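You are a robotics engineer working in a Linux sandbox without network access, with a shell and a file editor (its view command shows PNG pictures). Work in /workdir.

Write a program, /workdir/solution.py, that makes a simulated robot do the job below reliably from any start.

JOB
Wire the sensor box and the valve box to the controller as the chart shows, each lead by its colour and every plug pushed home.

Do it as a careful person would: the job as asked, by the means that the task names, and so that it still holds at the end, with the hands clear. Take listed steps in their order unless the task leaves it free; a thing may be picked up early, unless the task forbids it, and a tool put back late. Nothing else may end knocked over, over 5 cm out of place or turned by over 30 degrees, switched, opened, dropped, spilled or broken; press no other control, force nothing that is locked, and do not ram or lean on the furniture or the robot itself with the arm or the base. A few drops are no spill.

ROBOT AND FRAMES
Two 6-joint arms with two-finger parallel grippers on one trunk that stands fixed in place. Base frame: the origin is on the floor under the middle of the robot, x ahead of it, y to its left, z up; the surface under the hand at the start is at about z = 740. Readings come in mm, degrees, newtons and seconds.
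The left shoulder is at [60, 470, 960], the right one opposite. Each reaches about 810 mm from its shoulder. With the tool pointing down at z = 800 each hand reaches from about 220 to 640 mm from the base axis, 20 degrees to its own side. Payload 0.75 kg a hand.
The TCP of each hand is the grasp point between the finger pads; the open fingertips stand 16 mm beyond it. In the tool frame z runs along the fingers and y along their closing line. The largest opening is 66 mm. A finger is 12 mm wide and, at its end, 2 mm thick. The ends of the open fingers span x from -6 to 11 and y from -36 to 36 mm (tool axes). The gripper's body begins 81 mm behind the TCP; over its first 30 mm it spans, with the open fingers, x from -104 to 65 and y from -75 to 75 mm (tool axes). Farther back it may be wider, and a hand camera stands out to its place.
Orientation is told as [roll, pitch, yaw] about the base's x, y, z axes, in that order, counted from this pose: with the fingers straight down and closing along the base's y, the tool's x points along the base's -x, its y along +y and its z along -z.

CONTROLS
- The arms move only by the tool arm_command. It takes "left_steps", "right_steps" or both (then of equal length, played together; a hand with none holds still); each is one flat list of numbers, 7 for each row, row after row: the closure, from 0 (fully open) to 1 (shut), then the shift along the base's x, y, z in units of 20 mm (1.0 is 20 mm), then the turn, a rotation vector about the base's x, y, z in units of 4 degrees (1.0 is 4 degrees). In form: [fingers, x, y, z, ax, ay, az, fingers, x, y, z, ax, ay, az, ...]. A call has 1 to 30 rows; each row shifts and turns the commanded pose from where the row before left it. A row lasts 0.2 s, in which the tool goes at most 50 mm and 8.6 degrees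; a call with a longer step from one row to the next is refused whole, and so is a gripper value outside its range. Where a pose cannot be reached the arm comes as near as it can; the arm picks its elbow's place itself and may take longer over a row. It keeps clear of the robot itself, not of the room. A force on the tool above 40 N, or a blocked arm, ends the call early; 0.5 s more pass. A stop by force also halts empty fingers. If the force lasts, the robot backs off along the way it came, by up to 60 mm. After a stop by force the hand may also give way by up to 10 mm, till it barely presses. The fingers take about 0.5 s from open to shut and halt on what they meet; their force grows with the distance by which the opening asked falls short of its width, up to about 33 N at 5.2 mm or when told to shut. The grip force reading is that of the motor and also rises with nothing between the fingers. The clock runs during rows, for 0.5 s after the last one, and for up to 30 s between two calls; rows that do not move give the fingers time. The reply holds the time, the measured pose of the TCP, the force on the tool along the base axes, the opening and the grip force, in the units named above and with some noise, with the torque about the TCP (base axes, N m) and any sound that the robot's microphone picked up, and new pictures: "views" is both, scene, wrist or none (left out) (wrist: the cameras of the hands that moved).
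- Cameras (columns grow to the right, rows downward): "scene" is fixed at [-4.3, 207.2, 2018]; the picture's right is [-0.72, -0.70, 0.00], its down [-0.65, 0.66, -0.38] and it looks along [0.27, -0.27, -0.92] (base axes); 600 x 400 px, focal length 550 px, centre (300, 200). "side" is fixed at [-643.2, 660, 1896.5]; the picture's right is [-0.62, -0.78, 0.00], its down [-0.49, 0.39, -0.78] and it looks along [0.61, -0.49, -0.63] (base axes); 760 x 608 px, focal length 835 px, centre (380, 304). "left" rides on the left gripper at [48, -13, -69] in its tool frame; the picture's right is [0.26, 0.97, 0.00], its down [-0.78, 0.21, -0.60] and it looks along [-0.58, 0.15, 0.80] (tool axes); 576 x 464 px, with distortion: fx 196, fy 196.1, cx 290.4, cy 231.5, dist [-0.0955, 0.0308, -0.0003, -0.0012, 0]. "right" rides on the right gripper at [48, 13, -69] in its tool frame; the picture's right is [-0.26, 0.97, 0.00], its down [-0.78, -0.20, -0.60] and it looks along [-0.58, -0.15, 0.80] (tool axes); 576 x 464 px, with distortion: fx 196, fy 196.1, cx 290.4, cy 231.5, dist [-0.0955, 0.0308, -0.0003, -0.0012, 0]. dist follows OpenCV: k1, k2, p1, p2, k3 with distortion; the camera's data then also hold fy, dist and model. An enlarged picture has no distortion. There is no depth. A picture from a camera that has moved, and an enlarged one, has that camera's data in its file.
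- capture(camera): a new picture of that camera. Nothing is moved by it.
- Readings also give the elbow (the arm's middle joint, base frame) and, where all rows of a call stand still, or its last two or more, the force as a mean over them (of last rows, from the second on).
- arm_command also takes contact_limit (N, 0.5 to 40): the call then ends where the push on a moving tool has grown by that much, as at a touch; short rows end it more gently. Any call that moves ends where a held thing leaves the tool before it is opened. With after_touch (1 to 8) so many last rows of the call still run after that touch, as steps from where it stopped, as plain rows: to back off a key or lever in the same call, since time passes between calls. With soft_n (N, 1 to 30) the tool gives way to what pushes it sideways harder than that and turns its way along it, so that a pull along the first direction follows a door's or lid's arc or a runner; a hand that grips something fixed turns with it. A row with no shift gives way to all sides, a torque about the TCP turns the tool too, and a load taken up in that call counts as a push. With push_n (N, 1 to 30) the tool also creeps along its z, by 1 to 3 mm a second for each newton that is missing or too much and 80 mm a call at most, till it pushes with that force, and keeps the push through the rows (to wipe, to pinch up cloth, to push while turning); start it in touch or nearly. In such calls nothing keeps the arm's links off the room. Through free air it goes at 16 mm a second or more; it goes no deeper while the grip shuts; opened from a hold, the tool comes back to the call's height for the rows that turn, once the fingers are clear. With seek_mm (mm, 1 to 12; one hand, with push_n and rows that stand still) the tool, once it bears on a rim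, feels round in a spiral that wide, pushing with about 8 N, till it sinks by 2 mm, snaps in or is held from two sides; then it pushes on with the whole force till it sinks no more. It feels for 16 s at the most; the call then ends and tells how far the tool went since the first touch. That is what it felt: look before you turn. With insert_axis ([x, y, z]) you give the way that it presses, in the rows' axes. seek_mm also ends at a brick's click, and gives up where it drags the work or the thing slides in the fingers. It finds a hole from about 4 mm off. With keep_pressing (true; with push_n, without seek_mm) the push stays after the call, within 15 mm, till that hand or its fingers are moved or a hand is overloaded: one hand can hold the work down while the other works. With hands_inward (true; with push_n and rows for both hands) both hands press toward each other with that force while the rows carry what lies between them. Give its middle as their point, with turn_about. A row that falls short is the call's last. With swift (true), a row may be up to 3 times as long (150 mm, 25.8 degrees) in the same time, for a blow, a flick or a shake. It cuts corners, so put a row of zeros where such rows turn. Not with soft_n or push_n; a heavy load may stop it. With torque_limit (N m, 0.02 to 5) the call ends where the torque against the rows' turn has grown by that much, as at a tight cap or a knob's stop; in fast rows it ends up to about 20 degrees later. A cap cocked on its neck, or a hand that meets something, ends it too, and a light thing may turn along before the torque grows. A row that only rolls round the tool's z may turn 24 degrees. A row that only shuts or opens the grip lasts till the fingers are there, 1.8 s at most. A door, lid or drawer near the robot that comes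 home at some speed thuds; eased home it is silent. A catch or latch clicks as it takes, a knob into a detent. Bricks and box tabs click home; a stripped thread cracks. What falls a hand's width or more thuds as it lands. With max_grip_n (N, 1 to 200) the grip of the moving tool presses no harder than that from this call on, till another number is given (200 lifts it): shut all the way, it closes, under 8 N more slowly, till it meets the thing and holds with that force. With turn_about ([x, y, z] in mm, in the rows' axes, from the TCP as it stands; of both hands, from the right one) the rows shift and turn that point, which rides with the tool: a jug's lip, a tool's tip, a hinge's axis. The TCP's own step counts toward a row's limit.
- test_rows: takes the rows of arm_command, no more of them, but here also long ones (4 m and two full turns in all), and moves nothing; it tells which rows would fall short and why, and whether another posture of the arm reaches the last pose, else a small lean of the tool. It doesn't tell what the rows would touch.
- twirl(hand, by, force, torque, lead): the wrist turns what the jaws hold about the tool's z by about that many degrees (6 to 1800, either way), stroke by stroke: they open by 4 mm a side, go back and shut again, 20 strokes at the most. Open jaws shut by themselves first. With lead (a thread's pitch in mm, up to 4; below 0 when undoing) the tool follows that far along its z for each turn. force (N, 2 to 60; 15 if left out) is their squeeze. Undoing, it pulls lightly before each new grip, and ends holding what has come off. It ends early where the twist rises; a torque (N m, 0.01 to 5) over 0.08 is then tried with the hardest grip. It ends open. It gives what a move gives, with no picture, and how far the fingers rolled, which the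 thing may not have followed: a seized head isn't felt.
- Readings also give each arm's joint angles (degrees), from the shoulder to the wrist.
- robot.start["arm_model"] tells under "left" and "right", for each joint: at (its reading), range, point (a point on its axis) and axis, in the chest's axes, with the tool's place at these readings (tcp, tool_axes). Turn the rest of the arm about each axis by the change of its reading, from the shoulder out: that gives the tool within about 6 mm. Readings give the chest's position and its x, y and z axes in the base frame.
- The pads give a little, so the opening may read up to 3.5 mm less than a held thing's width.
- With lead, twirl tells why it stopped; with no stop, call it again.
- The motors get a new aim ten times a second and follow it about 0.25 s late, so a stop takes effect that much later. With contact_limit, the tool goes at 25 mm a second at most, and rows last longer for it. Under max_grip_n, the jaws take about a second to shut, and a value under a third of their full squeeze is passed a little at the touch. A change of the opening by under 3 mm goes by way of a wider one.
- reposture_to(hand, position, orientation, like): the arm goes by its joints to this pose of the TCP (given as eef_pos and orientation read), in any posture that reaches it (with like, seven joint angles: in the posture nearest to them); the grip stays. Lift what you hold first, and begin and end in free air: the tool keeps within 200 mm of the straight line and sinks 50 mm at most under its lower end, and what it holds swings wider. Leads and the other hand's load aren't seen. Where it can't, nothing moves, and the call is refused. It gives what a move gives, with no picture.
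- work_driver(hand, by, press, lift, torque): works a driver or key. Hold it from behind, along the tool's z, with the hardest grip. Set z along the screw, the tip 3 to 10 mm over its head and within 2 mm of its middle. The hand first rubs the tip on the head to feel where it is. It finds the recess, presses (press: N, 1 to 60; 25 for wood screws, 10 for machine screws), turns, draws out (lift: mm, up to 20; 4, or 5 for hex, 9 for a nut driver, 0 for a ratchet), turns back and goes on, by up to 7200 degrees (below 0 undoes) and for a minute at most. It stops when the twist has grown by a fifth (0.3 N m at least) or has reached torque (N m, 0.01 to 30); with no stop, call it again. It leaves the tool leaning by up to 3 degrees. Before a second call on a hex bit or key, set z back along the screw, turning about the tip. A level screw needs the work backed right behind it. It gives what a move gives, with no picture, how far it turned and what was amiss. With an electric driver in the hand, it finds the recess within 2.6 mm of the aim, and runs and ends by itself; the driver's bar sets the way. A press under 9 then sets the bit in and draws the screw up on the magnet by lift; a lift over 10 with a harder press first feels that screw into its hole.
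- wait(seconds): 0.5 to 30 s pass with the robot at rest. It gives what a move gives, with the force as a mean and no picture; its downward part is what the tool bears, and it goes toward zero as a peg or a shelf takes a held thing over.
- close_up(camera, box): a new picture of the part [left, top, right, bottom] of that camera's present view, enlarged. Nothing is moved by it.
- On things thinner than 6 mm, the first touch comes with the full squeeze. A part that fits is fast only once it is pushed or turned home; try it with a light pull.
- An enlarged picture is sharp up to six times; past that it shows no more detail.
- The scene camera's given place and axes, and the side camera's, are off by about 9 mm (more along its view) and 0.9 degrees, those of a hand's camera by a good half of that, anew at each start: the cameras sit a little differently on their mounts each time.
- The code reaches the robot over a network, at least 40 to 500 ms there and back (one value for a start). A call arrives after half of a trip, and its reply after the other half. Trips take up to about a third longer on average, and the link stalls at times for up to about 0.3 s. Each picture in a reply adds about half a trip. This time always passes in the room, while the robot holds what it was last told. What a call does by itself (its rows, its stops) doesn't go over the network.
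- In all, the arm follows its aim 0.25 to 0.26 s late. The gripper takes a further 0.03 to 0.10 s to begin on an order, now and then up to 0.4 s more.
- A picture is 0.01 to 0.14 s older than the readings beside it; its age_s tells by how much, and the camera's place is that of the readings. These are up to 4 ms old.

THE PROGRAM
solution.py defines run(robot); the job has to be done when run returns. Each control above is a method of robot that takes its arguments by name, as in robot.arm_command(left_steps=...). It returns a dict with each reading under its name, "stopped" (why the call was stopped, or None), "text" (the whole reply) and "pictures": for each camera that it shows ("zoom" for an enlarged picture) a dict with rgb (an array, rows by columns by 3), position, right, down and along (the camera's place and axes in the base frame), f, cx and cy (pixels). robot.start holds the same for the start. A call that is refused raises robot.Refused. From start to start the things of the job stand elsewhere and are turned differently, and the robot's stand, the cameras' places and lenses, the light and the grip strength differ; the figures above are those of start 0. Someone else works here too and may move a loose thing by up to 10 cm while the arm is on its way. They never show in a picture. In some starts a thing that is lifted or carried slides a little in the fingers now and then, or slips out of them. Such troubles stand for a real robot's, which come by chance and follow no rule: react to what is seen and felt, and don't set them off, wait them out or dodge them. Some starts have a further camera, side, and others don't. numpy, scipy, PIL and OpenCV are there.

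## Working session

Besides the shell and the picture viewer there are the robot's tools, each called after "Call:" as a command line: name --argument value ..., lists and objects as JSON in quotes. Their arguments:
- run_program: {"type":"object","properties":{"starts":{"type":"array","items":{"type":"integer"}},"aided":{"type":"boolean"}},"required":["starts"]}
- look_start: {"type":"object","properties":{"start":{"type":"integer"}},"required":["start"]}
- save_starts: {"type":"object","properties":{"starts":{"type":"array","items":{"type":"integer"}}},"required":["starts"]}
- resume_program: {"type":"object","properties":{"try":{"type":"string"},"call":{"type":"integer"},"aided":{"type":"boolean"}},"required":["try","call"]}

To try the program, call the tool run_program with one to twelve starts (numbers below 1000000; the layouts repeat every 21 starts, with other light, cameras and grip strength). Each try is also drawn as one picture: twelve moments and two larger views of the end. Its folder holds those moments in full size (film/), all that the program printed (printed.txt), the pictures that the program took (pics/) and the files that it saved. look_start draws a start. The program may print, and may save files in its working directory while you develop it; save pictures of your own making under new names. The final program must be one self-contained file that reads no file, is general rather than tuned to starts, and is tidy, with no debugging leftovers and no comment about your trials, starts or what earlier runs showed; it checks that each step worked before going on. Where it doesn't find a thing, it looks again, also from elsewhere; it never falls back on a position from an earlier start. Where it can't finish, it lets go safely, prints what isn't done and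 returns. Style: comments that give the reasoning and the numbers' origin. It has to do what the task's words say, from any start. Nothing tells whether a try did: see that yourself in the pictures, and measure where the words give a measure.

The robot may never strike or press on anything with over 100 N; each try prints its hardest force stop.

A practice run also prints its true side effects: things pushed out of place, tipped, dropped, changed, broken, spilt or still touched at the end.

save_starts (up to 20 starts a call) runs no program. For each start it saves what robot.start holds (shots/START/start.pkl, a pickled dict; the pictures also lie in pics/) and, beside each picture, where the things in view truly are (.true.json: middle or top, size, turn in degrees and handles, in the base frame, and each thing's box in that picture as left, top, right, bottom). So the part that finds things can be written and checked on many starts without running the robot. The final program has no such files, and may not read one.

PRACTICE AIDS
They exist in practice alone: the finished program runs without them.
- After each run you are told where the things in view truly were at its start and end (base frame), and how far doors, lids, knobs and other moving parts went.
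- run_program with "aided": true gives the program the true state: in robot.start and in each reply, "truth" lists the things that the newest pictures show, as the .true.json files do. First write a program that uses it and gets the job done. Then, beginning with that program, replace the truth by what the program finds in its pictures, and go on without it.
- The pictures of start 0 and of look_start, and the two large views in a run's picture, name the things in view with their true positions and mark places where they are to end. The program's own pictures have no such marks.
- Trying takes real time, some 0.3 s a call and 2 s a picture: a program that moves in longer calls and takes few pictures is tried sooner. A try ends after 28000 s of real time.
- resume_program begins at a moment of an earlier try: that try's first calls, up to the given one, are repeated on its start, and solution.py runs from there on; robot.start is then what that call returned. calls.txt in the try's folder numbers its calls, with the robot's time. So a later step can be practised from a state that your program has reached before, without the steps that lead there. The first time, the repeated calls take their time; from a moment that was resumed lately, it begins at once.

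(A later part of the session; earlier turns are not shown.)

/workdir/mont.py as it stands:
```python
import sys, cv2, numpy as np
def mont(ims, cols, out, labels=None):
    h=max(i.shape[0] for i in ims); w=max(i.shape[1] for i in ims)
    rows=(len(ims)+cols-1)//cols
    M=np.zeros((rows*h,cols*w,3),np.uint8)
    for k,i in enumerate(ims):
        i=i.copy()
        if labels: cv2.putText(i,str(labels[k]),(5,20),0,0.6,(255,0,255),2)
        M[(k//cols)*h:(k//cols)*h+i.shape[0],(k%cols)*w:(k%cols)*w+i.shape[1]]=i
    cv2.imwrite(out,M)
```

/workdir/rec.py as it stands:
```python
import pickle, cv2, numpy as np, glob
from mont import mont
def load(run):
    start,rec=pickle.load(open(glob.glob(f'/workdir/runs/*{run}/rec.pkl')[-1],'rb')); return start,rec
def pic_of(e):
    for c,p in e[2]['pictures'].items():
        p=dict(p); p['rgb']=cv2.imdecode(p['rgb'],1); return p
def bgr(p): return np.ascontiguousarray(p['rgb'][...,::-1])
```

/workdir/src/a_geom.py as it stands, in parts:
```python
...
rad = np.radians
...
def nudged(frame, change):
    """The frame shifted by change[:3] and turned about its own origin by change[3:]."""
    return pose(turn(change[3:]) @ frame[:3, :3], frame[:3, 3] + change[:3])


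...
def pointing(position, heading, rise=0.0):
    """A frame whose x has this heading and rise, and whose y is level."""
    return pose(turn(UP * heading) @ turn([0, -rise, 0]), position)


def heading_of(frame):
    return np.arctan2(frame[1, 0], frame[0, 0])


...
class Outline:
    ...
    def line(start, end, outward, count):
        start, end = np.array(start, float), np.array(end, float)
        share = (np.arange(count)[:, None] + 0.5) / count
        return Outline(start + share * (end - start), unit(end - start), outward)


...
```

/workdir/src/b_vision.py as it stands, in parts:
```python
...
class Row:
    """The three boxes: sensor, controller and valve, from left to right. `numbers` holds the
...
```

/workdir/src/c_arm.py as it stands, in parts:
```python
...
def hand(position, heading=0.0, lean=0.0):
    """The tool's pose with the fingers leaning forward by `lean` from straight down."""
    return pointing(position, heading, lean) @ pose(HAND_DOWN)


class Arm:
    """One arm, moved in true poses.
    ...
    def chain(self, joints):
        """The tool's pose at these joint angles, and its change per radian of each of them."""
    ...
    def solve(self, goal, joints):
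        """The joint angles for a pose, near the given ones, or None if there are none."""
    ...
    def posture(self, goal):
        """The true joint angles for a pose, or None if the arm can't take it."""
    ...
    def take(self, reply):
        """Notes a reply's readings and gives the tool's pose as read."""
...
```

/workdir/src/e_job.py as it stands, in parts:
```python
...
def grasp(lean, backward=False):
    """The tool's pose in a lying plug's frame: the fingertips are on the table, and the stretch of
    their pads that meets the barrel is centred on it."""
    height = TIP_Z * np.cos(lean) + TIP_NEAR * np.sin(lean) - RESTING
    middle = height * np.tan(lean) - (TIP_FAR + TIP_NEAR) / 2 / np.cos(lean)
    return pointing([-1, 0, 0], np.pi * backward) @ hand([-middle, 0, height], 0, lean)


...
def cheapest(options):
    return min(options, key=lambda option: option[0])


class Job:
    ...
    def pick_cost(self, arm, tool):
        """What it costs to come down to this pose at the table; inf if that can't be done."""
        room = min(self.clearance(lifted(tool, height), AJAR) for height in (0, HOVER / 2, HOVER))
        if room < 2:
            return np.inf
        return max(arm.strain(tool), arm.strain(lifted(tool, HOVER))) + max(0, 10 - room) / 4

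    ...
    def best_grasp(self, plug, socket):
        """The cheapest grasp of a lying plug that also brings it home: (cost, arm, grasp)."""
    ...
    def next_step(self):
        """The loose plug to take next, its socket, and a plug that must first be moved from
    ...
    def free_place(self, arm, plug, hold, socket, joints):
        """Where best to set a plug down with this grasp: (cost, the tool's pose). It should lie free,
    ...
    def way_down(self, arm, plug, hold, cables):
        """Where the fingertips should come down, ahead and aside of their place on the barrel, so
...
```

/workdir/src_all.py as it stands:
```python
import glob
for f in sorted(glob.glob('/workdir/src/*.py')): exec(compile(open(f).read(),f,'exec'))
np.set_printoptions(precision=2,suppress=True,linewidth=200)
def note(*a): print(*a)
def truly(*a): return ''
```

```bash
cd /workdir && cat > t19.py <<'E'
exec(open('src_all.py').read())
from rec import *
import time,json
start,rec=load('011_start7')
class R: pass
r=R(); r.start=start
j=Job(r); j.row=Row([514.6,140,776,0,0,0,0,0,0,0]); j.wiring={"red": (0, 2), "yellow": (1, 4), "green": (5, 8), "blue": (7, 9)}
for x, y, z, lean in ((380, 120, 1070, 55), (330, 40, 1020, 62), (300, 220, 1100, 58), (400, 60, 980, 70)):
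    print([None if a.posture(hand([x,a.sign*y,z],0,rad(lean))) is None else np.degrees(a.posture(hand([x,a.sign*y,z],0,rad(lean)))).round() for a in j.arms])
class P:
    def __init__(s,c,x,y,h): s.colour=c; s.frame=pointing([x,y,746],rad(h)); s.middle=s.frame[:3,3]
for c,x,y,h in (('red',314,370,30),('red',344,305,30),('yellow',460,309,-16),('yellow',443,251,-16),('green',437,77,0),('green',453,19,0),('blue',451,-64,0),('blue',449,-125,0)):
    j.loose[c].append(P(c,x,y,h))
for k in range(8):
    t=time.time(); (p,s),u=j.next_step(); c,a,h=j.best_grasp(p,s); print(p.colour,p.middle,s,u,c,a.side,time.time()-t)
    if k==4:
        for hd in (0,100,150,180):
            q=P('red',420,100,hd); t=time.time(); best=(np.inf,)
            for lean, backward in ((20, False), (10, False), (0, False), (0, True), (10, True), (20, True)):
                for arm in j.arms:
                    hold = grasp(rad(lean), backward); cost = j.pick_cost(arm, q.frame @ hold)
                    if cost < best[0]:
                        c2,tool=j.free_place(arm, q, hold, 2, arm.posture(q.frame @ hold))
                        if tool is not None: best=cheapest([best,(cost+c2,arm.side,lean,backward,(tool@np.linalg.inv(hold))[:3,3],np.degrees(heading_of(tool@np.linalg.inv(hold))))])
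            print('aside',hd,best,time.time()-t)
        t=np.linspace(-40,40,80)
        print(j.way_down(a,p,h,np.c_[t,0.3*t-2,20+.2*t]), j.way_down(a,p,h,np.c_[0*t,t,8-.2*abs(t)]), j.way_down(a,p,h,np.zeros((0,3))))
    j.loose[p.colour].remove(p); j.seated.add(s); j.active=a
E
python3 t19.py
```

```text
[array([ 66.,   6.,  97., -57.,  63.,  87.]), array([ 66.,   6.,  97., -57.,  63.,  87.])]
[array([ 78.,  20.,  91., -67.,  70., 104.]), array([ 78.,  20.,  91., -67.,  70., 104.])]
[array([ 74., -18., 119., -60.,  71.,  91.]), array([ 74., -18., 119., -60.,  71.,  91.])]
[array([ 70.,  25.,  96., -82.,  63., 116.]), array([ 70.,  25.,  96., -82.,  63., 116.])]
steps [(0, 2.3), (2, 4.3), (1, 2.6), (4, 2.3), (5, 2.1), (8, 2.8), (7, 3.0), (9, 2.1)] shadow [0. 0. 0. 0. 0. 0. 0. 0.]
green [437.  77. 746.] 5 None 0.3 left 0.03092670440673828
steps [(0, 2.1), (2, 4.1), (1, 2.4), (4, 2.1), (8, 3.0), (7, 3.2), (9, 2.3)] shadow [0. 0. 0. 0. 0. 0. 0.]
red [314. 370. 746.] 0 None 1.3199352241778222 left 0.28381967544555664
steps [(2, 4.1), (1, 2.2), (4, 2.1), (8, 3.0), (7, 3.2), (9, 2.3)] shadow [0. 0. 0. 0. 0. 0.]
yellow [443. 251. 746.] 4 None 1.0089783468881046 left 0.1392498016357422
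steps [(2, 2.1), (1, 2.2), (8, 3.0), (7, 3.2), (9, 2.3)] shadow [0. 0. 0. 0. 0.]
red [344. 305. 746.] 2 None 0.031035021701937213 left 0.030420780181884766
steps [(1, 2.1), (8, 3.0), (7, 3.2), (9, 2.3)] shadow [0. 0. 0. 0.]
yellow [460. 309. 746.] 1 None 1.0931237653728443 left 0.11986565589904785
aside 0 (np.float64(1.6726942720294722), 'left', 10, False, array([374.6, 200. , 746. ]), np.float64(0.0)) 0.36226487159729004
aside 100 (np.float64(1.6726942720294722), 'left', 0, False, array([374.6, 200. , 746. ]), np.float64(0.0)) 0.38256049156188965
aside 150 (np.float64(2.067850237038664), 'left', 0, True, array([404.6,  80. , 746. ]), np.float64(0.0)) 1.7991597652435303
aside 180 (np.float64(3.172694272029472), 'left', 0, False, array([374.6, 200. , 746. ]), np.float64(-29.999999999999996)) 2.075145721435547
way down 80 (np.float64(0.11666666666666667), 0, 14) plain 1.0
way down 80 (np.float64(0.13333333333333333), 16, 0) plain 1.0
way down 0 (np.float64(0.0), 0, 0) plain 0.0
(0, 14) (16, 0) (0, 0)
steps [(8, 3.0), (7, 3.2), (9, 2.3)] shadow [0. 0. 0.]
blue [ 449. -125.  746.] 9 None 0.3 right 0.01291966438293457
steps [(8, 2.8), (7, 3.0)] shadow [0.   2.14]
green [453.  19. 746.] 8 (<__main__.P object at 0x7fc8c50cdf20>, 7) 1.6147598648972061 right 0.11799788475036621
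steps [(7, 0.0)] shadow [0.]
blue [451. -64. 746.] 7 None 3.9625981007304047 right 0.08007621765136719
```

Call:
run_program --starts '[3,7,8,13]' --aided true

```text
start 3: the program ran to its end; ended at 1164 s after 493 calls; force stops 1, the hardest at 40 N; side effects: none; picture: runs/012_start3/film.png
truly, at the start (base frame, mm): red lab lead middle [325.0, 384.0, 743.0]; red lab plug middle [442.0, 399.0, 746.0], turned -95.0 degrees; red lab plug middle [413.0, 338.0, 746.0], turned -98.0 degrees; yellow lab lead middle [354.0, 262.0, 743.0]; yellow lab plug middle [465.0, 257.0, 746.0], turned -104.0 degrees; yellow lab plug middle [443.0, 213.0, 746.0], turned -105.0 degrees; green lab lead middle [313.0, -47.0, 743.0]; green lab plug middle [386.0, 32.0, 746.0], turned -58.0 degrees; green lab plug middle [418.0, -19.0, 746.0], turned -58.0 degrees; blue lab lead middle [283.0, -159.0, 744.0]; blue lab plug middle [386.0, -124.0, 746.0], turned -86.0 degrees; blue lab plug middle [389.0, -183.0, 746.0], turned -89.0 degrees; wiring chart middle [731.0, -25.0, 873.0], turned -89.0 degrees
truly, at the end (base frame, mm): red lab lead middle [400.0, 271.0, 757.0]; red lab plug middle [501.0, 340.0, 776.0], turned -90.0 degrees; red lab plug middle [500.0, 202.0, 776.0], turned -90.0 degrees; yellow lab lead middle [403.0, 202.0, 757.0]; yellow lab plug middle [501.0, 290.0, 776.0], turned -90.0 degrees; yellow lab plug middle [500.0, 113.0, 776.0], turned -91.0 degrees; green lab lead middle [401.0, -22.0, 759.0]; green lab plug middle [499.0, 67.0, 776.0], turned -90.0 degrees; green lab plug middle [500.0, -110.0, 776.0], turned -91.0 degrees; blue lab lead middle [400.0, -88.0, 758.0]; blue lab plug middle [500.0, -23.0, 776.0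], turned -90.0 degrees; blue lab plug middle [500.0, -160.0, 776.0], turned -90.0 degrees; orange t-shirt middle [439.0, -573.0, 764.0], its own corners (two of the hem, then the upper outer ends) [[371.0, -584.0, 741.0], [396.0, -582.0, 742.0], [472.0, -619.0, 741.0], [364.0, -464.0, 741.0]], the middle of its top edge [485.0, -524.0, 742.0], 21% lying open; pressure gauge middle [370.0, 705.0, 765.0], turned -90.0 degrees
Done: all plugs snapped home, and are seen in their sockets.

start 7: the program ran to its end; ended at 2003 s after 781 calls; force stops 2, the hardest at 52 N; side effects: none; picture: runs/012_start7/film.png
truly, at the start (base frame, mm): red lab lead middle [242.0, 300.0, 742.0]; red lab plug middle [316.0, 379.0, 746.0], turned -59.0 degrees; red lab plug middle [346.0, 327.0, 746.0], turned -60.0 degrees; yellow lab lead middle [351.0, 309.0, 743.0]; yellow lab plug middle [460.0, 309.0, 746.0], turned -106.0 degrees; yellow lab plug middle [443.0, 251.0, 746.0], turned -106.0 degrees; green lab lead middle [344.0, 27.0, 743.0]; green lab plug middle [441.0, 74.0, 746.0], turned -80.0 degrees; green lab plug middle [451.0, 15.0, 746.0], turned -80.0 degrees; blue lab lead middle [346.0, -94.0, 743.0]; blue lab plug middle [451.0, -64.0, 746.0], turned -90.0 degrees; blue lab plug middle [450.0, -124.0, 746.0], turned -90.0 degrees; wiring chart middle [710.0, 43.0, 873.0], turned -88.0 degrees
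truly, at the end (base frame, mm): red lab lead middle [403.0, 335.0, 785.0]; red lab plug middle [501.0, 390.0, 776.0], turned -90.0 degrees; red lab plug middle [500.0, 253.0, 776.0], turned -92.0 degrees; yellow lab lead middle [402.0, 253.0, 757.0]; yellow lab plug middle [501.0, 340.0, 776.0], turned -90.0 degrees; yellow lab plug middle [501.0, 163.0, 776.0], turned -90.0 degrees; green lab lead middle [368.0, 76.0, 752.0]; green lab plug middle [500.0, 117.0, 776.0], turned -90.0 degrees; green lab plug middle [423.0, -42.0, 747.0], turned -133.0 degrees; blue lab lead middle [354.0, -85.0, 751.0]; blue lab plug middle [366.0, 50.0, 748.0], turned -34.0 degrees; blue lab plug middle [500.0, -110.0, 776.0], turned -90.0 degrees; orange t-shirt middle [439.0, -523.0, 764.0], its own corners (two of the hem, then the upper outer ends) [[371.0, -534.0, 741.0], [396.0, -532.0, 742.0], [472.0, -569.0, 741.0], [364.0, -414.0, 741.0]], the middle of its top edge [485.0, -474.0, 742.0], 21% lying open; pressure gauge middle [370.0, 755.0, 765.0], turned -90.0 degrees
Not done, because too many tries failed. Not known to be home: green to valve +, blue to 0 V.

start 8: the program ran to its end; ended at 1842 s after 722 calls; force stops 0; side effects: none; picture: runs/012_start8/film.png
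truly, at the start (base frame, mm): red lab lead middle [364.0, 152.0, 743.0]; red lab plug middle [428.0, 236.0, 746.0], turned -53.0 degrees; red lab plug middle [472.0, 189.0, 746.0], turned -59.0 degrees; yellow lab lead middle [430.0, 176.0, 750.0]; yellow lab plug middle [488.0, 114.0, 746.0], turned 52.0 degrees; yellow lab plug middle [467.0, 75.0, 746.0], turned 15.0 degrees; green lab lead middle [343.0, -10.0, 743.0]; green lab plug middle [451.0, -5.0, 746.0], turned -103.0 degrees; green lab plug middle [437.0, -63.0, 746.0], turned -103.0 degrees; blue lab lead middle [269.0, -262.0, 743.0]; blue lab plug middle [339.0, -179.0, 746.0], turned -57.0 degrees; blue lab plug middle [372.0, -229.0, 746.0], turned -56.0 degrees; wiring chart middle [746.0, -38.0, 873.0], turned -85.0 degrees
truly, at the end (base frame, mm): red lab lead middle [400.0, 178.0, 758.0]; red lab plug middle [501.0, 240.0, 776.0], turned -90.0 degrees; red lab plug middle [500.0, 103.0, 776.0], turned -90.0 degrees; yellow lab lead middle [385.0, 193.0, 754.0]; yellow lab plug middle [500.0, 190.0, 776.0], turned 90.0 degrees; yellow lab plug middle [316.0, 159.0, 747.0], turned -69.0 degrees; green lab lead middle [474.0, -104.0, 777.0]; green lab plug middle [501.0, 47.0, 746.0], turned -21.0 degrees; green lab plug middle [500.0, -210.0, 776.0], turned -90.0 degrees; blue lab lead middle [397.0, -192.0, 757.0]; blue lab plug middle [495.0, -123.0, 775.0], turned -90.0 degrees; blue lab plug middle [500.0, -260.0, 776.0], turned -90.0 degrees; pressure gauge middle [370.0, 605.0, 765.0], turned -90.0 degrees; orange t-shirt middle [439.0, -673.0, 764.0], its own corners (two of the hem, then the upper outer ends) [[371.0, -684.0, 741.0], [396.0, -682.0, 742.0], [472.0, -719.0, 741.0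], [364.0, -564.0, 741.0]], the middle of its top edge [485.0, -624.0, 742.0], 21% lying open; clamp bar middle [535.0, 695.0, 744.0], turned -90.0 degrees
Not done, because too many tries failed. Not known to be home: yellow to IN 2, green to OUT 1, blue to 0 V.

start 13: the program ran to its end; ended at 3546 s after 1395 calls; force stops 2, the hardest at 40 N; side effects: none; picture: runs/012_start13/film.png
truly, at the start (base frame, mm): red lab lead middle [297.0, 211.0, 743.0]; red lab plug middle [398.0, 251.0, 746.0], turned -84.0 degrees; red lab plug middle [403.0, 191.0, 746.0], turned -84.0 degrees; yellow lab lead middle [317.0, 142.0, 744.0]; yellow lab plug middle [419.0, 103.0, 746.0], turned -127.0 degrees; yellow lab plug middle [383.0, 55.0, 746.0], turned -127.0 degrees; green lab lead middle [359.0, -101.0, 743.0]; green lab plug middle [453.0, -53.0, 746.0], turned -73.0 degrees; green lab plug middle [470.0, -110.0, 746.0], turned -73.0 degrees; blue lab lead middle [270.0, -238.0, 743.0]; blue lab plug middle [349.0, -164.0, 746.0], turned -63.0 degrees; blue lab plug middle [376.0, -218.0, 746.0], turned -63.0 degrees
truly, at the end (base frame, mm): red lab lead middle [418.0, 250.0, 761.0]; red lab plug middle [501.0, 290.0, 776.0], turned -90.0 degrees; red lab plug middle [500.0, 153.0, 776.0], turned -91.0 degrees; yellow lab lead middle [401.0, 160.0, 761.0]; yellow lab plug middle [500.0, 240.0, 776.0], turned -89.0 degrees; yellow lab plug middle [500.0, 63.0, 776.0], turned -91.0 degrees; green lab lead middle [402.0, -63.0, 761.0]; green lab plug middle [500.0, 17.0, 776.0], turned -90.0 degrees; green lab plug middle [500.0, -160.0, 776.0], turned -90.0 degrees; blue lab lead middle [397.0, -145.0, 764.0]; blue lab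 plug middle [499.0, -73.0, 776.0], turned -89.0 degrees; blue lab plug middle [500.0, -210.0, 776.0], turned -91.0 degrees; pressure gauge middle [370.0, 655.0, 765.0], turned -90.0 degrees; orange t-shirt middle [439.0, -623.0, 764.0], its own corners (two of the hem, then the upper outer ends) [[371.0, -634.0, 741.0], [396.0, -632.0, 742.0], [472.0, -669.0, 741.0], [364.0, -514.0, 741.0]], the middle of its top edge [485.0, -574.0, 742.0], 21% lying open
Done: all plugs snapped home, and are seen in their sockets.
```

```bash
cd /workdir
cut -c1-200 runs/012_start3/log.txt | grep -v "steps\|held \[\|\] over \|sight\|adjust" | head -120
```

```text
[29] chart {'red': [array([104.76666667, 482.73333333]), array([103.75757576, 582.06060606])], 'yellow': [array([103.73913043, 518.17391304]), array([102.65217391, 647.        ])], 'green': [array([10
[29] dots [482.73 518.17 582.06 614.73 647.   679.07 711.73 743.2  805.34 841.04] [0.49 0.47 0.45 0.44 0.56 0.55 0.52 0.5  0.68 0.68]
[29] wiring {'red': (0, 2), 'yellow': (1, 4), 'green': (5, 8), 'blue': (7, 9)}
[36] STEP yellow 1 left [464.8  259.32 740.83] 20.00
[38] hover yellow [464.8  259.32 740.83] [([441.5, 216.6, 742.2], -15, 87), ([464.2, 260.9, 741.6], -13, 87)] [(465, 257, 746, -14, 0), (443, 213, 746, -15, 0)]
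[38] way down 20 ((0.0), 0, 0) plain 0.00
[40] down [-1.49 -0.51  0.93] [-11.3   5.1  14.1]
[41] grip 10.80
[43] slip [-2.06 -0.04 -1.56  0.16  0.63  0.43] rim 0.97 [(472, 281, 773, 0, 2), (443, 213, 746, -14, 0)]
[45] tip [-3.3  -0.75  2.19]
[47] tip [-3.81  0.04  1.49]
[48] enter [ 3.95  0.11 -0.7 ] [(490, 290, 775, 1, 2), (443, 213, 746, -14, 0)]
[49] push 14 [15.11  0.06 -1.13] snap 10.70 [(501, 290, 776, 1, 1), (443, 213, 746, -14, 0)]
[54] STEP yellow 4 left [442.4  214.6  740.83] 20.00
[56] hover yellow [442.4  214.6  740.83] [([442.1, 216.1, 741.3], -14, 87)] [(501, 290, 776, 0, 0), (443, 213, 746, -14, 0)]
[56] way down 0 ((0.0), 0, 0) plain 0.00
[58] down [-0.98 -1.56  1.24] [-6.7  3.7  9.2]
[59] grip 10.80
[61] slip [-0.53 -0.03 -1.14 -0.12  1.84 -0.31] rim 1.00 [(501, 290, 776, 0, 0), (469, 107, 770, 0, 0)]
[63] tip [-3.91  1.44 -2.03]
[65] tip [-3.36 -0.44  4.02]
[67] tip [-4.09  0.32  2.53]
[69] tip [-2.87 -0.98  1.89]
[71] tip [-2.89 -0.45  2.37]
[73] tip [-3.8  -0.65  2.81]
[75] tip [-2.85 -1.67  4.11]
[77] tip [-2.55 -1.19  3.71]
[79] tip [-3.1  -1.2   3.25]
[81] tip [-5.06  0.07  0.18]
[82] push 14 [10.09  0.23  1.02] None 10.80 [(501, 290, 776, 0, 0), (495, 113, 778, -2, -5)]
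[83] slip [ 0.29 -0.06 -0.11 -0.04  2.88 -0.15] rim 0.41 [(501, 290, 776, 0, 0), (495, 113, 778, -2, -5)]
[84] push 18 [12.7  -0.5  -3.49] snap 10.80 [(501, 290, 776, 0, 0), (500, 113, 777, -1, -4)]
[89] STEP red 2 left [412.3  340.61 740.83] 10.00
[91] hover red [412.3  340.61 740.83] [([439.6, 403.7, 740.8], -4, 87), ([409.7, 342.1, 741.5], -7, 85)] [(442, 399, 746, -5, 0), (413, 338, 746, -8, 0)]
[91] way down 194 ((0.0), 0, 0) plain 0.00
[94] down [-1.41  0.16  0.69] [-6.4  2.5  7.8]
[95] grip 10.60
[100] slip [-0.65 -0.02 -1.74  0.    1.08  0.02] rim 1.00 [(445, 388, 746, 45, 0), (470, 195, 772, -1, 1)]
[102] tip [-2.26 -0.89  4.65]
[104] tip [-4.43 -0.62  2.52]
[106] tip [-2.77 -0.58  1.33]
[107] enter [ 3.31 -0.07 -0.87] [(445, 388, 746, 46, 0), (489, 202, 775, 0, 2)]
[108] push 14 [14.61 -0.17 -1.67] snap 10.60 [(445, 387, 746, 48, 0), (501, 202, 776, 0, 1)]
[113] STEP red 0 left [444.13 388.54 740.83] 20.00
[115] hover red [444.13 388.54 740.83] [([441.5, 388.7, 741.7], 48, 87)] [(445, 387, 746, 48, 0), (500, 202, 776, 0, 1)]
[115] way down 5 ((0.0), 0, 0) plain 0.00
[118] down [-0.49  0.33  0.27] [-6.  -0.3  7.4]
[119] grip 11.10
[121] slip [-0.56 -0.   -0.31 -0.5   0.9  -1.38] rim 1.00 [(474, 333, 773, 2, 1), (500, 202, 776, 0, 1)]
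[123] tip [-3.4  -1.4   1.41]
[125] tip [-3.61 -0.87  1.5 ]
[126] enter [ 3.9   0.62 -0.77] [(489, 340, 775, 0, 2), (500, 202, 776, 0, 1)]
[127] push 14 [15.75  0.78 -1.26] snap 11.00 [(501, 340, 776, -1, 0), (500, 202, 776, 0, 1)]
[132] STEP green 5 left [386.3   31.28 740.83] 25.00
[134] hover green [386.3   31.28 740.83] [([386.2, 33.3, 743.4], 32, 87), ([418.6, -17.0, 742.5], 31, 72)] [(386, 32, 746, 32, 0), (418, -19, 746, 32, 0)]
[134] way down 25 ((0.0), 0, 0) plain 0.00
[139] down [-0.16  0.53  2.86] [-0.9  0.6  1.3]
[140] grip 10.70
[143] slip [-0.8   0.01  0.77 -0.54  0.47 -1.18] rim 0.97 [(470, 59, 773, 1, 1), (425, -16, 746, -12, 0)]
[145] tip [-2.88 -0.19  1.88]
[146] enter [ 1.09 -3.2   2.04] [(487, 64, 778, -1, 1), (426, -16, 746, -15, 0)]
[148] tip [-3.72 -0.54  1.07]
[149] enter [ 0.98 -3.07  2.78] [(487, 64, 778, -1, 2), (427, -17, 746, -17, 0)]
[151] tip [-3.42 -1.66  4.81]
[153] tip [-3.24 -0.47  4.07]
[155] tip [-3.56 -0.56  2.09]
[157] tip [-4.41 -0.44  0.43]
[158] enter [ 1.01 -2.44  1.71] [(487, 65, 778, -1, 1), (428, -17, 746, -18, 0)]
[160] tip [-4.1  -0.23 -0.6 ]
[161] push 14 [  2.38 -14.45   0.44] None 10.70 [(487, 54, 777, -3, 8), (429, -17, 746, -21, 0)]
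[167] slip [ 0.84 -0.01 -0.62  0.13 -5.9   0.58] rim 1.00 [(469, 61, 773, -1, 8), (429, -17, 746, -21, 0)]
[169] tip [-2.89 -1.02  0.63]
[170] enter [ 1.25 -1.25 -1.26] [(487, 65, 775, 0, 1), (429, -17, 746, -21, 0)]
[172] tip [-3.54 -1.47  1.39]
[174] tip [-2.65 -1.96  5.82]
[176] tip [-3.   -0.35  2.9 ]
[178] tip [-3.49 -0.4   1.51]
[179] enter [ 0.93 -2.8   1.63] [(487, 63, 778, 0, 1), (429, -17, 746, -21, 0)]
[181] tip [-3.4  -1.06  2.45]
[183] tip [-3.45 -1.14  3.7 ]
[185] tip [-3.21 -1.44  4.82]
[187] tip [-3.35 -1.27  4.95]
[189] tip [-3.39 -1.43  3.39]
[190] push 14 [23.02  2.67 15.6 ] None 10.70 [(502, 69, 791, -1, -69), (434, -20, 747, -53, -4)]
[191] slip None rim 0.19 [(502, 69, 791, -1, -69), (434, -20, 747, -53, -4)]
[196] slip None rim 1.00 [(465, 63, 769, 1, -65), (433, -22, 747, -45, -3)]
[198] tip [-2.57  0.79  1.6 ]
[199] enter [ 5.26 -0.15  1.39] [(485, 67, 774, 1, -64), (433, -22, 747, -43, -3)]
[200] push 14 [22.84  2.19 -4.91] None 10.70 [(502, 70, 769, -1, -67), (434, -22, 747, -45, -2)]
[205] slip None rim 0.97 [(464, 61, 772, 0, -65), (434, -23, 747, -44, -3)]
[207] tip [-2.59 -0.37  1.5 ]
[208] enter [5.53 0.6  0.25] [(485, 68, 773, 0, -65), (434, -23, 747, -42, -2)]
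[209] push 14 [22.9   4.07 -6.73] None 10.70 [(502, 72, 768, -1, -67), (435, -23, 747, -45, -2)]
[213] put down [372.18  51.26 752.95] 0.82
[216] SETBACK
[219] STEP green 8 right [426.8  -20.44 740.83] 25.00
[222] hover green [426.8  -20.44 740.83] [([427.9, -19.7, 742.9], -4, 86)] [(378, 46, 746, 5, 0), (427, -21, 746, -4, 0)]
[222] way down 0 ((0.0), 0, 0) plain 0.00
[225] down [ 0.02 -2.13  1.24] [-7.2 -8.7  7.5]
[226] grip 10.80
[228] slip [-0.22  0.13 -1.88  0.32  1.53  0.69] rim 1.00 [(392, 45, 746, 47, 0), (471, -104, 773, -1, 0)]
[230] tip [-2.77 -0.51  1.49]
[231] enter [ 3.44  0.2  -0.3 ] [(393, 44, 746, 50, 0), (489, -110, 775, 1, 1)]
[232] push 14 [15.29  0.44 -0.38] snap 10.80 [(394, 44, 746, 54, 0), (500, -110, 776, 1, 1)]
[237] STEP blue 7 right [ 386.68 -122.42  740.83] 25.00
[239] hover blue [ 386.68 -122.42  740.83] [([387.2, -181.7, 745.3], -1, 87), ([384.3, -122.5, 746.1], 4, 85)] [(386, -124, 746, 4, 0), (389, -183, 746, 1, 0)]
[239] way down 366 ((0.19273029370457542), 16, 0) plain 0.39
[245] down [ 0.58  0.32 -1.24] [ 1.8  2.9 -1.5]
[246] grip 10.90
[249] slip [0.15 0.27 0.34 0.02 1.04 0.04] rim 1.00 [(470, -16, 768, 0, 1), (397, -183, 746, -42, 0)]
[251] tip [-2.32 -0.09  1.1 ]
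[252] enter [ 2.54 -0.02  0.2 ] [(490, -22, 775, 0, 2), (397, -183, 746, -44, 0)]
[254] tip [-4.85  0.56  0.35]
[255] enter [-0.15  3.77  2.43] [(487, -19, 778, 0, 2), (398, -183, 746, -47, 0)]
[257] tip [-3.7   0.64  2.9 ]
[259] tip [-3.88  1.29  3.6 ]
[261] tip [-3.18  1.17  4.74]
[263] tip [-3.6   1.23  3.21]
[265] tip [-3.58  1.69  3.71]
[267] tip [-3.72 -0.31  2.14]
```

```bash
cd /workdir && cat > jd.py <<'E'
exec(open('/workdir/src_all.py').read())
from rec import *
def joint_data(run):
    """per arm_command: dict(i, side, aims(list of joints per row), q0, q1, kw, r, valid)"""
    start,rec=load(run)
    class R: pass
    r=R(); r.start=start
    arms={s:Arm(r,s) for s in('left','right')}; valid={s:True for s in arms}; out=[]
    for i,(n,kw,rp) in enumerate(rec):
        if n!='arm_command': continue
        s='left' if 'left_steps' in kw else 'right'; a=arms[s]
        rows=np.array(kw[s+'_steps']).reshape(-1,7); q0=a.joints.copy(); aim0=a.aim; aims=[]
        for row in rows:
            a.aim=nudged(a.aim,np.r_[row[1:4]*20,row[4:]*rad(4)]); aims.append(a.aim)
        read=a.take(rp)
        ok=valid[s] and not rp['stopped'] and 'push_n' not in kw
        if rp['stopped']: a.aim=read; valid[s]=True
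        elif 'push_n' in kw: valid[s]=False
        out.append(dict(i=i+1,side=s,aim0=aim0,aims=aims,q0=q0,q1=a.joints.copy(),kw=kw,r=rp,ok=ok,arm=a,read=read))
    return out
E
cat > t20.py <<'E'
exec(open('jd.py').read())
import sys
np.set_printoptions(precision=2,suppress=True,linewidth=220,formatter={'float':lambda x:'%5.2f'%x})
D=joint_data(sys.argv[1])
for d in D:
    if int(sys.argv[2])<=d['i']<=int(sys.argv[3]):
        a=d['arm']; A0=a.solve(d['aim0'],d['q0']); A1=a.solve(d['aims'][-1],d['q1'])
        print(d['i'],len(d['aims']),'dAim',np.degrees(A1-A0),'dq',np.degrees(d['q1']-d['q0']),'lag',np.degrees(A1-d['q1']),'pos',d['read'][:3,3].round(1).tolist())
E
python3 t20.py 012_start3 61 81; python3 t20.py 012_start3 143 160
```

```text
62 7 dAim [-1.12 -1.84  1.13 -1.89 -1.40  0.68] dq [-0.58 -0.01  0.61 -1.88 -0.86  0.75] lag [-0.25 -1.31  0.08  0.75  0.24 -0.57] pos [471.3, 110.1, 782.5]
63 7 dAim [-0.69  0.16 -1.89  0.69  0.27 -1.30] dq [-0.70  0.00 -0.90  0.59  0.17 -1.23] lag [-0.24 -1.15 -0.91  0.85  0.34 -0.64] pos [478.1, 111.0, 786.6]
64 7 dAim [ 0.89 -0.83  1.95 -0.33 -0.52  0.92] dq [ 0.23 -0.69  1.05 -0.07 -0.61  0.46] lag [ 0.42 -1.30 -0.01  0.60  0.43 -0.18] pos [474.7, 110.7, 788.1]
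65 7 dAim [-0.77  1.57 -1.97  0.38  0.53 -0.84] dq [-0.15 -0.04 -0.79  0.02  0.37 -0.29] lag [-0.19  0.31 -1.19  0.96  0.60 -0.73] pos [478.5, 109.3, 792.4]
66 7 dAim [ 0.83 -1.34  1.80 -0.30 -0.37  0.82] dq [ 0.34  0.00  0.44 -0.21  0.02  0.68] lag [ 0.30 -1.03  0.17  0.87  0.20 -0.59] pos [474.9, 109.1, 790.2]
67 7 dAim [-0.88  1.56 -1.76  0.50  0.30 -1.07] dq [-0.32  0.01 -0.13  0.03 -0.28 -0.35] lag [-0.26  0.52 -1.46  1.33  0.78 -1.31] pos [477.8, 110.0, 790.9]
68 7 dAim [ 0.83 -1.35  1.61 -0.19 -0.22  0.62] dq [ 0.32 -0.01  0.32 -0.01  0.17  0.21] lag [ 0.25 -0.81 -0.18  1.15  0.40 -0.89] pos [474.2, 109.6, 789.2]
69 7 dAim [-0.88  1.56 -1.87  0.48  0.37 -0.98] dq [-0.56  0.38 -1.18  1.23  0.30 -1.55] lag [-0.08  0.36 -0.87  0.40  0.47 -0.33] pos [479.1, 108.8, 790.6]
70 7 dAim [ 0.97 -1.57  2.13 -0.92 -0.50  1.43] dq [ 0.55 -0.01  1.28 -1.36 -0.44  1.58] lag [ 0.34 -1.20 -0.02  0.84  0.41 -0.48] pos [473.5, 110.6, 785.3]
71 7 dAim [-0.88  1.33 -1.93  0.56  0.45 -1.00] dq [-0.36 -0.08 -1.00  0.34  0.34 -0.78] lag [-0.18  0.21 -0.95  1.06  0.52 -0.70] pos [479.0, 109.3, 790.8]
72 7 dAim [ 0.85 -1.52  1.96 -0.31 -0.44  0.95] dq [ 0.25 -0.12  1.21  0.24 -0.43  0.43] lag [ 0.42 -1.19 -0.21  0.50  0.51 -0.18] pos [472.7, 111.0, 785.7]
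73 7 dAim [-0.81  1.45 -2.06  0.21  0.51 -0.79] dq [-0.22 -0.03 -1.05 -0.01  0.37 -0.21] lag [-0.17  0.30 -1.22  0.72  0.65 -0.76] pos [478.1, 109.0, 791.3]
74 7 dAim [ 0.83 -1.43  1.86 -0.45 -0.40  0.82] dq [ 0.27  0.01  0.94 -0.46 -0.43  0.57] lag [ 0.39 -1.13 -0.30  0.73  0.68 -0.52] pos [473.9, 110.4, 786.9]
75 7 dAim [-0.84  1.47 -1.99  0.49  0.54 -1.01] dq [-0.25 -0.01 -1.15  0.35  0.46 -0.71] lag [-0.20  0.34 -1.14  0.87  0.76 -0.83] pos [479.0, 108.1, 792.5]
76 7 dAim [ 0.82 -1.43  1.99 -0.39 -0.42  0.90] dq [ 0.29 -0.04  1.09 -0.43 -0.21  0.68] lag [ 0.32 -1.04 -0.24  0.92  0.55 -0.61] pos [473.8, 110.6, 787.6]
77 7 dAim [-0.87  1.50 -1.96  0.54  0.39 -1.00] dq [-0.29  0.15 -1.22  0.29  0.40 -0.58] lag [-0.25  0.30 -0.98  1.17  0.54 -1.03] pos [479.3, 108.5, 792.1]
78 7 dAim [ 0.82 -1.49  2.07 -0.30 -0.53  0.84] dq [ 0.05 -0.11  1.17  0.31 -0.47  0.18] lag [ 0.52 -1.07 -0.08  0.56  0.48 -0.38] pos [474.4, 111.3, 787.1]
79 7 dAim [-0.72  1.48 -1.93  0.18  0.43 -0.76] dq [-0.13  0.10 -1.16  0.21  0.47 -0.56] lag [-0.08  0.30 -0.85  0.53  0.45 -0.57] pos [478.8, 108.5, 791.8]
80 7 dAim [ 0.87 -1.48  2.06 -0.62 -0.53  1.06] dq [ 0.24  0.01  1.03 -0.23 -0.24  0.30] lag [ 0.55 -1.19  0.18  0.14  0.15  0.19] pos [473.7, 110.9, 786.6]
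81 7 dAim [-0.79  1.41 -1.85  0.19  0.30 -0.60] dq [-0.18 -0.03 -0.27 -0.15 -0.38 -0.13] lag [-0.06  0.26 -1.40  0.48  0.83 -0.28] pos [476.9, 109.9, 788.7]
144 7 dAim [-1.46 -1.89  1.69 -0.07 -0.81 -1.99] dq [-0.88 -0.39  1.04 -0.21 -0.98 -1.53] lag [-0.42 -1.80  0.26  1.31  0.07 -1.18] pos [469.2, 63.8, 788.5]
145 7 dAim [-0.69  1.44 -2.21  0.58  0.67 -1.43] dq [-0.87  0.05 -1.43  1.15  0.64 -2.12] lag [-0.24 -0.41 -0.52  0.74  0.10 -0.48] pos [477.3, 64.7, 794.4]
146 7 dAim [-0.65  1.22 -2.20  0.32  0.76 -1.13] dq [-0.09  0.94 -1.92  0.34  0.95 -0.80] lag [-0.80 -0.13 -0.80  0.72 -0.09 -0.81] pos [481.2, 61.7, 794.6]
147 7 dAim [ 1.65 -2.75  4.21 -1.10 -1.12  2.48] dq [ 0.55 -0.78  2.48 -0.85 -0.65  1.61] lag [ 0.30 -2.10  0.93  0.47 -0.56  0.06] pos [472.4, 65.7, 790.0]
148 7 dAim [-0.81  1.31 -1.68  0.19  0.11 -0.64] dq [-0.23 -0.09 -0.39 -0.18 -0.37 -0.40] lag [-0.29 -0.70 -0.36  0.84 -0.08 -0.18] pos [476.4, 64.4, 793.4]
149 7 dAim [-0.80  1.18 -2.31  0.73  0.80 -1.38] dq [-0.20  0.69 -1.72  0.41  0.74 -0.53] lag [-0.89 -0.22 -0.94  1.16 -0.02 -1.03] pos [481.0, 61.8, 795.1]
150 7 dAim [ 1.65 -2.75  4.21 -1.10 -1.12  2.48] dq [ 0.57 -1.08  2.91 -1.17 -1.29  2.10] lag [ 0.19 -1.88  0.36  1.24  0.15 -0.65] pos [472.4, 65.1, 791.8]
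151 7 dAim [-0.90  1.59 -2.17  0.75  0.66 -1.35] dq [-0.31 -0.01 -1.10  0.70  0.45 -0.94] lag [-0.40 -0.28 -0.71  1.29  0.36 -1.05] pos [476.6, 63.2, 797.0]
152 7 dAim [ 0.81 -1.33  1.86 -0.33 -0.26  0.73] dq [ 0.21 -0.01  0.67 -0.02  0.13  0.13] lag [ 0.21 -1.61  0.48  0.98 -0.03 -0.46] pos [472.6, 65.1, 793.3]
153 7 dAim [-0.84  1.60 -1.91  0.34  0.31 -0.86] dq [-0.26  0.09 -0.72 -0.03  0.09 -0.23] lag [-0.37 -0.10 -0.71  1.35  0.20 -1.09] pos [476.8, 64.3, 796.3]
154 7 dAim [ 0.84 -1.38  1.88 -0.30 -0.39  0.79] dq [ 0.12 -0.05  0.53  0.36 -0.11  0.10] lag [ 0.35 -1.43  0.64  0.69 -0.08 -0.40] pos [473.5, 64.9, 793.6]
155 7 dAim [-0.76  1.58 -1.79  0.15  0.33 -0.78] dq [-0.24  0.31 -0.84  0.32  0.32 -0.97] lag [-0.17 -0.17 -0.31  0.52 -0.07 -0.22] pos [476.6, 64.3, 794.6]
156 7 dAim [ 0.91 -1.54  2.07 -0.71 -0.51  1.31] dq [ 0.47  0.01  1.28 -1.06 -0.43  1.40] lag [ 0.27 -1.72  0.48  0.87 -0.15 -0.31] pos [471.3, 66.3, 788.7]
157 7 dAim [-0.90  1.38 -2.06  0.59  0.40 -1.04] dq [-0.31 -0.04 -0.68  0.27 -0.19 -0.69] lag [-0.32 -0.30 -0.90  1.19  0.44 -0.67] pos [475.7, 64.5, 792.7]
158 8 dAim [-0.84  1.22 -2.51  0.86  0.98 -1.60] dq [-0.35  0.95 -2.32  0.95  1.35 -1.14] lag [-0.81 -0.03 -1.09  1.10  0.08 -1.13] pos [481.1, 62.3, 794.2]
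159 7 dAim [ 1.65 -2.75  4.21 -1.10 -1.12  2.48] dq [ 0.66 -0.54  2.08 -0.93 -0.50  1.72] lag [ 0.18 -2.23  1.05  0.93 -0.55 -0.37] pos [472.5, 64.8, 789.4]
160 7 dAim [-0.90  0.19 -1.51  0.41  0.00 -0.98] dq [-0.43 -0.14 -0.25  0.56 -0.45 -0.81] lag [-0.29 -1.90 -0.22  0.79 -0.09 -0.54] pos [476.1, 64.5, 791.9]
```

```bash
cd /workdir && cat > t21.py <<'E'
exec(open('jd.py').read())
import pickle
rows=[]
for run in ['012_start3','012_start7','012_start8','012_start13','011_start1','011_start3','011_start7','011_start13']:
    for d in joint_data(run):
        a=d['arm']; s=d['side']; r=d['r']
        A=[]; q=d['q0']
        for aim in [d['aim0']]+d['aims']:
            q2=a.solve(aim,q); q=q if q2 is None else q2; A.append(q)
        J=a.chain(d['q1'])[1].copy(); J[:3]/=1000
        F=np.r_[r.get(s+'_mean force',r[s+'_wrist_force']),r[s+'_wrist_torque']]
        rows.append(dict(run=run,i=d['i'],side=s,A=np.array(A),q0=d['q0'],q1=d['q1'],tau=J.T@F,J=J,ok=d['ok'],pos=d['read'][:3,3],F=F,push='push_n' in d['kw'],w=r[s+'_gripper_width']))
pickle.dump(rows,open('jd.pkl','wb')); print(len(rows))
E
time python3 t21.py; python3 -c "import matplotlib; print(matplotlib.__version__)"
```

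```text
3524
real	0m32.671s
user	0m32.271s
sys	0m0.388s
Traceback (most recent call last):
  File "<string>", line 1, in <module>
    import matplotlib; print(matplotlib.__version__)
    ^^^^^^^^^^^^^^^^^
ModuleNotFoundError: No module named 'matplotlib'
```

```bash
cd /workdir && cat > plot.py <<'E'
import cv2,numpy as np
from mont import mont
def scat(x,y,title='',w=420,h=300,c=None,xl=None,yl=None):
    im=np.full((h,w,3),255,np.uint8); x=np.asarray(x,float); y=np.asarray(y,float)
    xl=xl or tuple(np.percentile(x,[.3,99.7])); yl=yl or tuple(np.percentile(y,[.3,99.7]))
    X=lambda v:int(35+(v-xl[0])/(xl[1]-xl[0])*(w-45)); Y=lambda v:int(h-20-(v-yl[0])/(yl[1]-yl[0])*(h-40))
    def ticks(l):
        st=10**np.floor(np.log10((l[1]-l[0])/2.5)); st*= 1 if (l[1]-l[0])/st<7 else 2 if (l[1]-l[0])/st<14 else 5
        return np.arange(np.ceil(l[0]/st),np.floor(l[1]/st)+1)*st
    for t in ticks(xl): cv2.line(im,(X(t),20),(X(t),h-20),(225,225,225)); cv2.putText(im,'%g'%round(t,3),(X(t)-8,h-5),0,.38,(0,0,0))
    for t in ticks(yl): cv2.line(im,(35,Y(t)),(w,Y(t)),(225,225,225)); cv2.putText(im,'%g'%round(t,3),(1,Y(t)+4),0,.38,(0,0,0))
    cols=[(200,0,0),(0,0,220),(0,150,0),(0,0,0),(200,0,200),(0,160,200),(150,150,0),(120,120,120)]
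    for k,(a,b) in enumerate(zip(x,y)):
        if np.isfinite(a+b): cv2.circle(im,(X(np.clip(a,*xl)),Y(np.clip(b,*yl))),1,cols[0 if c is None else int(c[k])%8],-1)
    cv2.putText(im,title,(60,14),0,.45,(0,0,0)); return im
def show(ims,cols=3): mont(ims,cols,'/workdir/v/a.png',['']*len(ims))
E
cat > t22.py <<'E'
import pickle; from plot import *
R=[r for r in pickle.load(open('jd.pkl','rb')) if r['ok'] and r['run']=='012_start13' and r['side']=='right' and r['pos'][0]>440 and r['pos'][2]>775]
print(len(R))
lag=np.degrees([r['A'][-1]-r['q1'] for r in R]); tau=np.array([r['tau'] for r in R]); dq=np.degrees([r['q1']-r['q0'] for r in R])
show([scat(lag[:,k],tau[:,k],'joint %d: tau vs lag'%k,c=(dq[:,k]>0)) for k in range(6)])
E
python3 t22.py
```

```text
70
```

View /workdir/v/a.png

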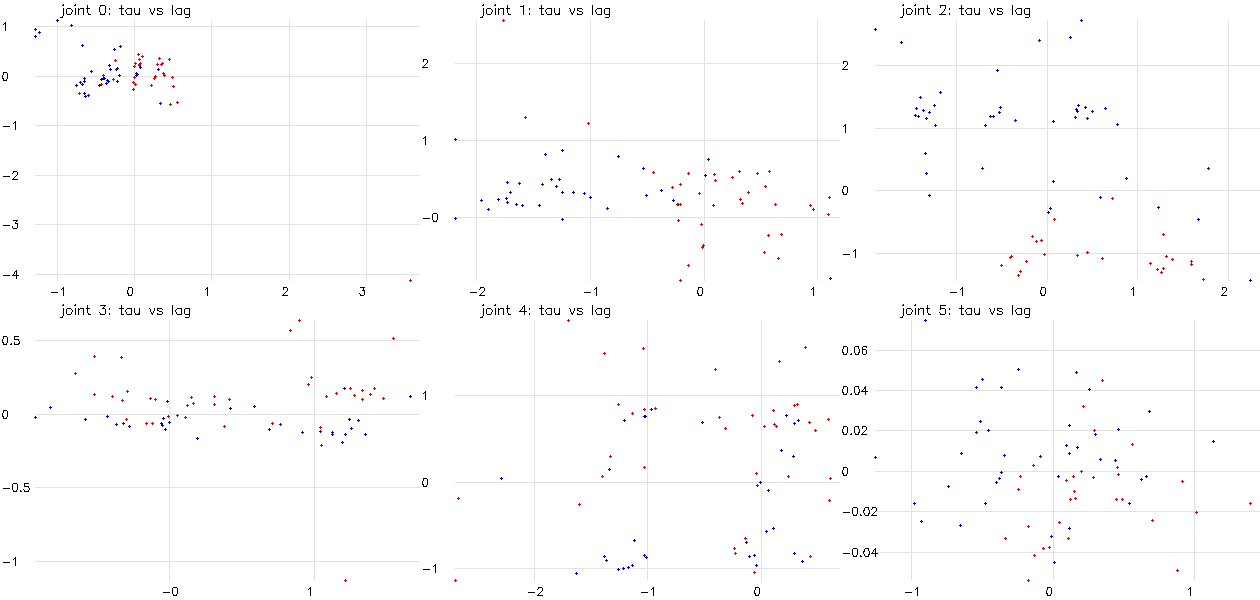

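```bash
cd /workdir && ls runs; for f in exp2.py exp3.py exp4.py; do echo "== $f"; grep -v "^$" $f | head -48 | cut -c1-170; done
```

```text
003_start0
004_start0
004_start1
004_start3
004_start4
005_start1
006_start1
006_start12
007_start1
007_start12
008_start1
008_start3
009_start1
010_start1
011_start1
011_start13
011_start3
011_start7
012_start13
012_start3
012_start7
012_start8
== exp2.py
def run(robot):
    rng=np.random.default_rng(0)
    arms=[Arm(robot,s) for s in ('left','right')]
    for a in arms:
        a.go(hand([280,a.sign*380,950],0,rad(20)))
    for a in arms:
        s=a.sign
        g0=hand([420,s*150+40,860],0,rad(35))
        a.go(g0)
        for rep in range(2):
            a.learn_friction(); note('sag',np.degrees(a.sag),'play',np.degrees(a.play))
        play=a.play.copy()
        for k in range(3):
            q=a.joints.copy(); a.take(robot.wait(seconds=2.0)); note('creep',np.degrees(a.joints-q),'lead',np.degrees(a.lead()))
        for name,pl,rate,least,grow in (('A',1.0,.5,20,.5),('B',0.7,.5,20,.5),('C',0.5,.5,20,.5),('D',0.7,.35,50,.35)):
            a.play=play*pl; a.rate,a.least,a.grow=rate,least,grow
            for t in range(4):
                g=nudged(g0,np.r_[rng.normal(size=3)*(4 if t%2 else 25),0,0,0])
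                for k in range(3):
                    ok=a.go(g); e=difference(a.pose,g); note(name,t,k,e[:3],np.degrees(e[3:]),'sag',np.degrees(a.sag))
        a.go(hand([280,a.sign*380,950],0,rad(20)))
== exp3.py
def truth_plugs(robot,colour):
    return [t for t in robot.truth if t['name']==colour+' lab plug']
def tp(robot,colour): return [(t['centre'],t['yaw'],t['tilt']) for t in truth_plugs(robot,colour)]
def around(frame,half):
    return apply(frame,np.array([(x,y,z) for x in (-1,1) for y in (-1,1) for z in (-1,1)])*half)
def run(robot):
    arms=[Arm(robot,s) for s in ('left','right')]
    T={c:truth_plugs(robot,c) for c in HUES}
    row=survey(arms)
    for a,colour,sock in ((arms[0],'red',0),(arms[1],'blue',9)):
        t=max(T[colour],key=lambda t:a.sign*t['centre'][1])
        plug=pointing(t['centre'],rad(t['yaw']+90))@pose(position=[-1.6,0,0])
        lean=rad(25)
        low=16*np.cos(lean)+TIP_NEAR*np.sin(lean)
        grasp=hand([-2.0,0,low-6+0.5],0,lean)     # tool in the plug's frame
        a.go(nudged(plug@grasp,np.r_[0,0,35,0,0,0]),opening=26,within=3)
        pic=a.look(around(plug,[45,25,10]))
        found=find_plugs(pic,colour,row.table,lambda s:np.linalg.norm(s-plug[:3,3],axis=1)<35)
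        note('found',[(p.middle,np.degrees(heading_of(p.frame)),p.frame[2,0],p.sides,p.front,p.back,np.sqrt(np.diag(p.covariance))) for p in found],'truth',plug[:3,3],t['
        plug=pointing(found[0].middle,heading_of(found[0].frame))
        a.go(nudged(plug@grasp,np.r_[0,0,8,0,0,0]),within=2); note('above',difference(a.pose,plug@grasp)[:3],a.force)
        a.go(plug@grasp); note('down',difference(a.pose,plug@grasp)[:3],a.force)
        a.look(around(plug,[45,25,10]))
        a.grip(0,4); note('grip',a.opening,difference(a.pose,plug@grasp)[:3],a.force)
        held=np.linalg.inv(a.pose)@plug; held[1,3]=0
        a.look(around(plug,[45,25,10])); note(tp(robot,colour))
        a.go(nudged(a.pose,np.r_[0,0,40,0,0,0]))
        a.look(around(a.pose@held,[45,25,10])); note(tp(robot,colour),'expect',apply(a.pose@held,[1.6,0,0]),a.opening)
        for gap in (40,15,4):
            goal=row.sockets[sock]@pose(position=[-PLUG_FRONT-PIN_LENGTH-gap,0,0])@np.linalg.inv(held)
            a.go(goal,within=1.5)
            pic=a.look(around(row.sockets[sock],[1,110,20])); b=a.pose.copy(); rims=a.correct(pic,row); note('correct',difference(a.pose,b)[:3],rims)
            a.look(around(a.pose@held,[35,20,10])); note(tp(robot,colour),'expect',apply(a.pose@held,[1.6,0,0]),'socket',row.middles[sock])
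        a.go(goal,within=1.0); note('tip',apply(np.linalg.inv(row.sockets[sock])@a.pose@held,[PLUG_FRONT+PIN_LENGTH,0,0]))
        for k in range(12):
            a.send([nudged(a.aim,np.r_[row.sockets[sock][:3,0]*d,0,0,0]) for d in (1,2,3)])
            note('tip',apply(np.linalg.inv(row.sockets[sock])@a.pose@held,[PLUG_FRONT+PIN_LENGTH,0,0]),a.force,a.opening)
            if k%3==2: a.look(around(a.pose@held,[35,20,10])); note(tp(robot,colour))
            if abs(a.force[0])>25: break
        a.go(a.pose,learn=False)
        a.grip(26,3); a.go(nudged(a.pose,np.r_[-20,0,50,0,0,0]))
        a.look(around(row.sockets[sock],[45,45,20])); note(tp(robot,colour))
        a.go(parking(a))
    a=arms[1]; a.go(hand([420,-110,860],0,rad(35)))
    for d in ([0,.4,0,0,0,0],[0,0,-.4,0,0,0],[0,0,0,0,0,rad(.06)]):
        for k in range(18):
            a.send([nudged(a.aim,np.array(d))],rest=0); e=difference(a.aim,a.chain(a.joints)[0]); note('stair',e[:3],np.degrees(e[3:]),np.degrees(a.lead()))
== exp4.py
def run(robot):
    def show(r):
        note(r['time_s'],r['left_eef_pos'],r['left_orientation'],r['left_wrist_force'],r['left_gripper_width'],[l for l in r['text'].split('\n') if not l.startswith(('lef
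        return r
    def pic():
        robot.close_up(camera='left',box=[150,130,400,331]); note([(t['centre'],t['yaw'],t['tilt']) for t in robot.truth if t['name']=='red lab plug'])
    r=show(robot.arm_command(left_steps=[1,0,0,0,0,0,0]*3,push_n=8,seek_mm=5,insert_axis=[1,0,0])); pic()
    note({k:v for k,v in r.items() if not k.startswith(('left','right','chest','text','truth'))})
    r=show(robot.arm_command(left_steps=[1,0,0,0,0,0,0]*3,push_n=14,seek_mm=2,insert_axis=[1,0,0])); pic()
    for k in range(10):
        show(robot.arm_command(left_steps=[1,-.1,0,0,0,0,0]*2))
        if k%2: pic()
```

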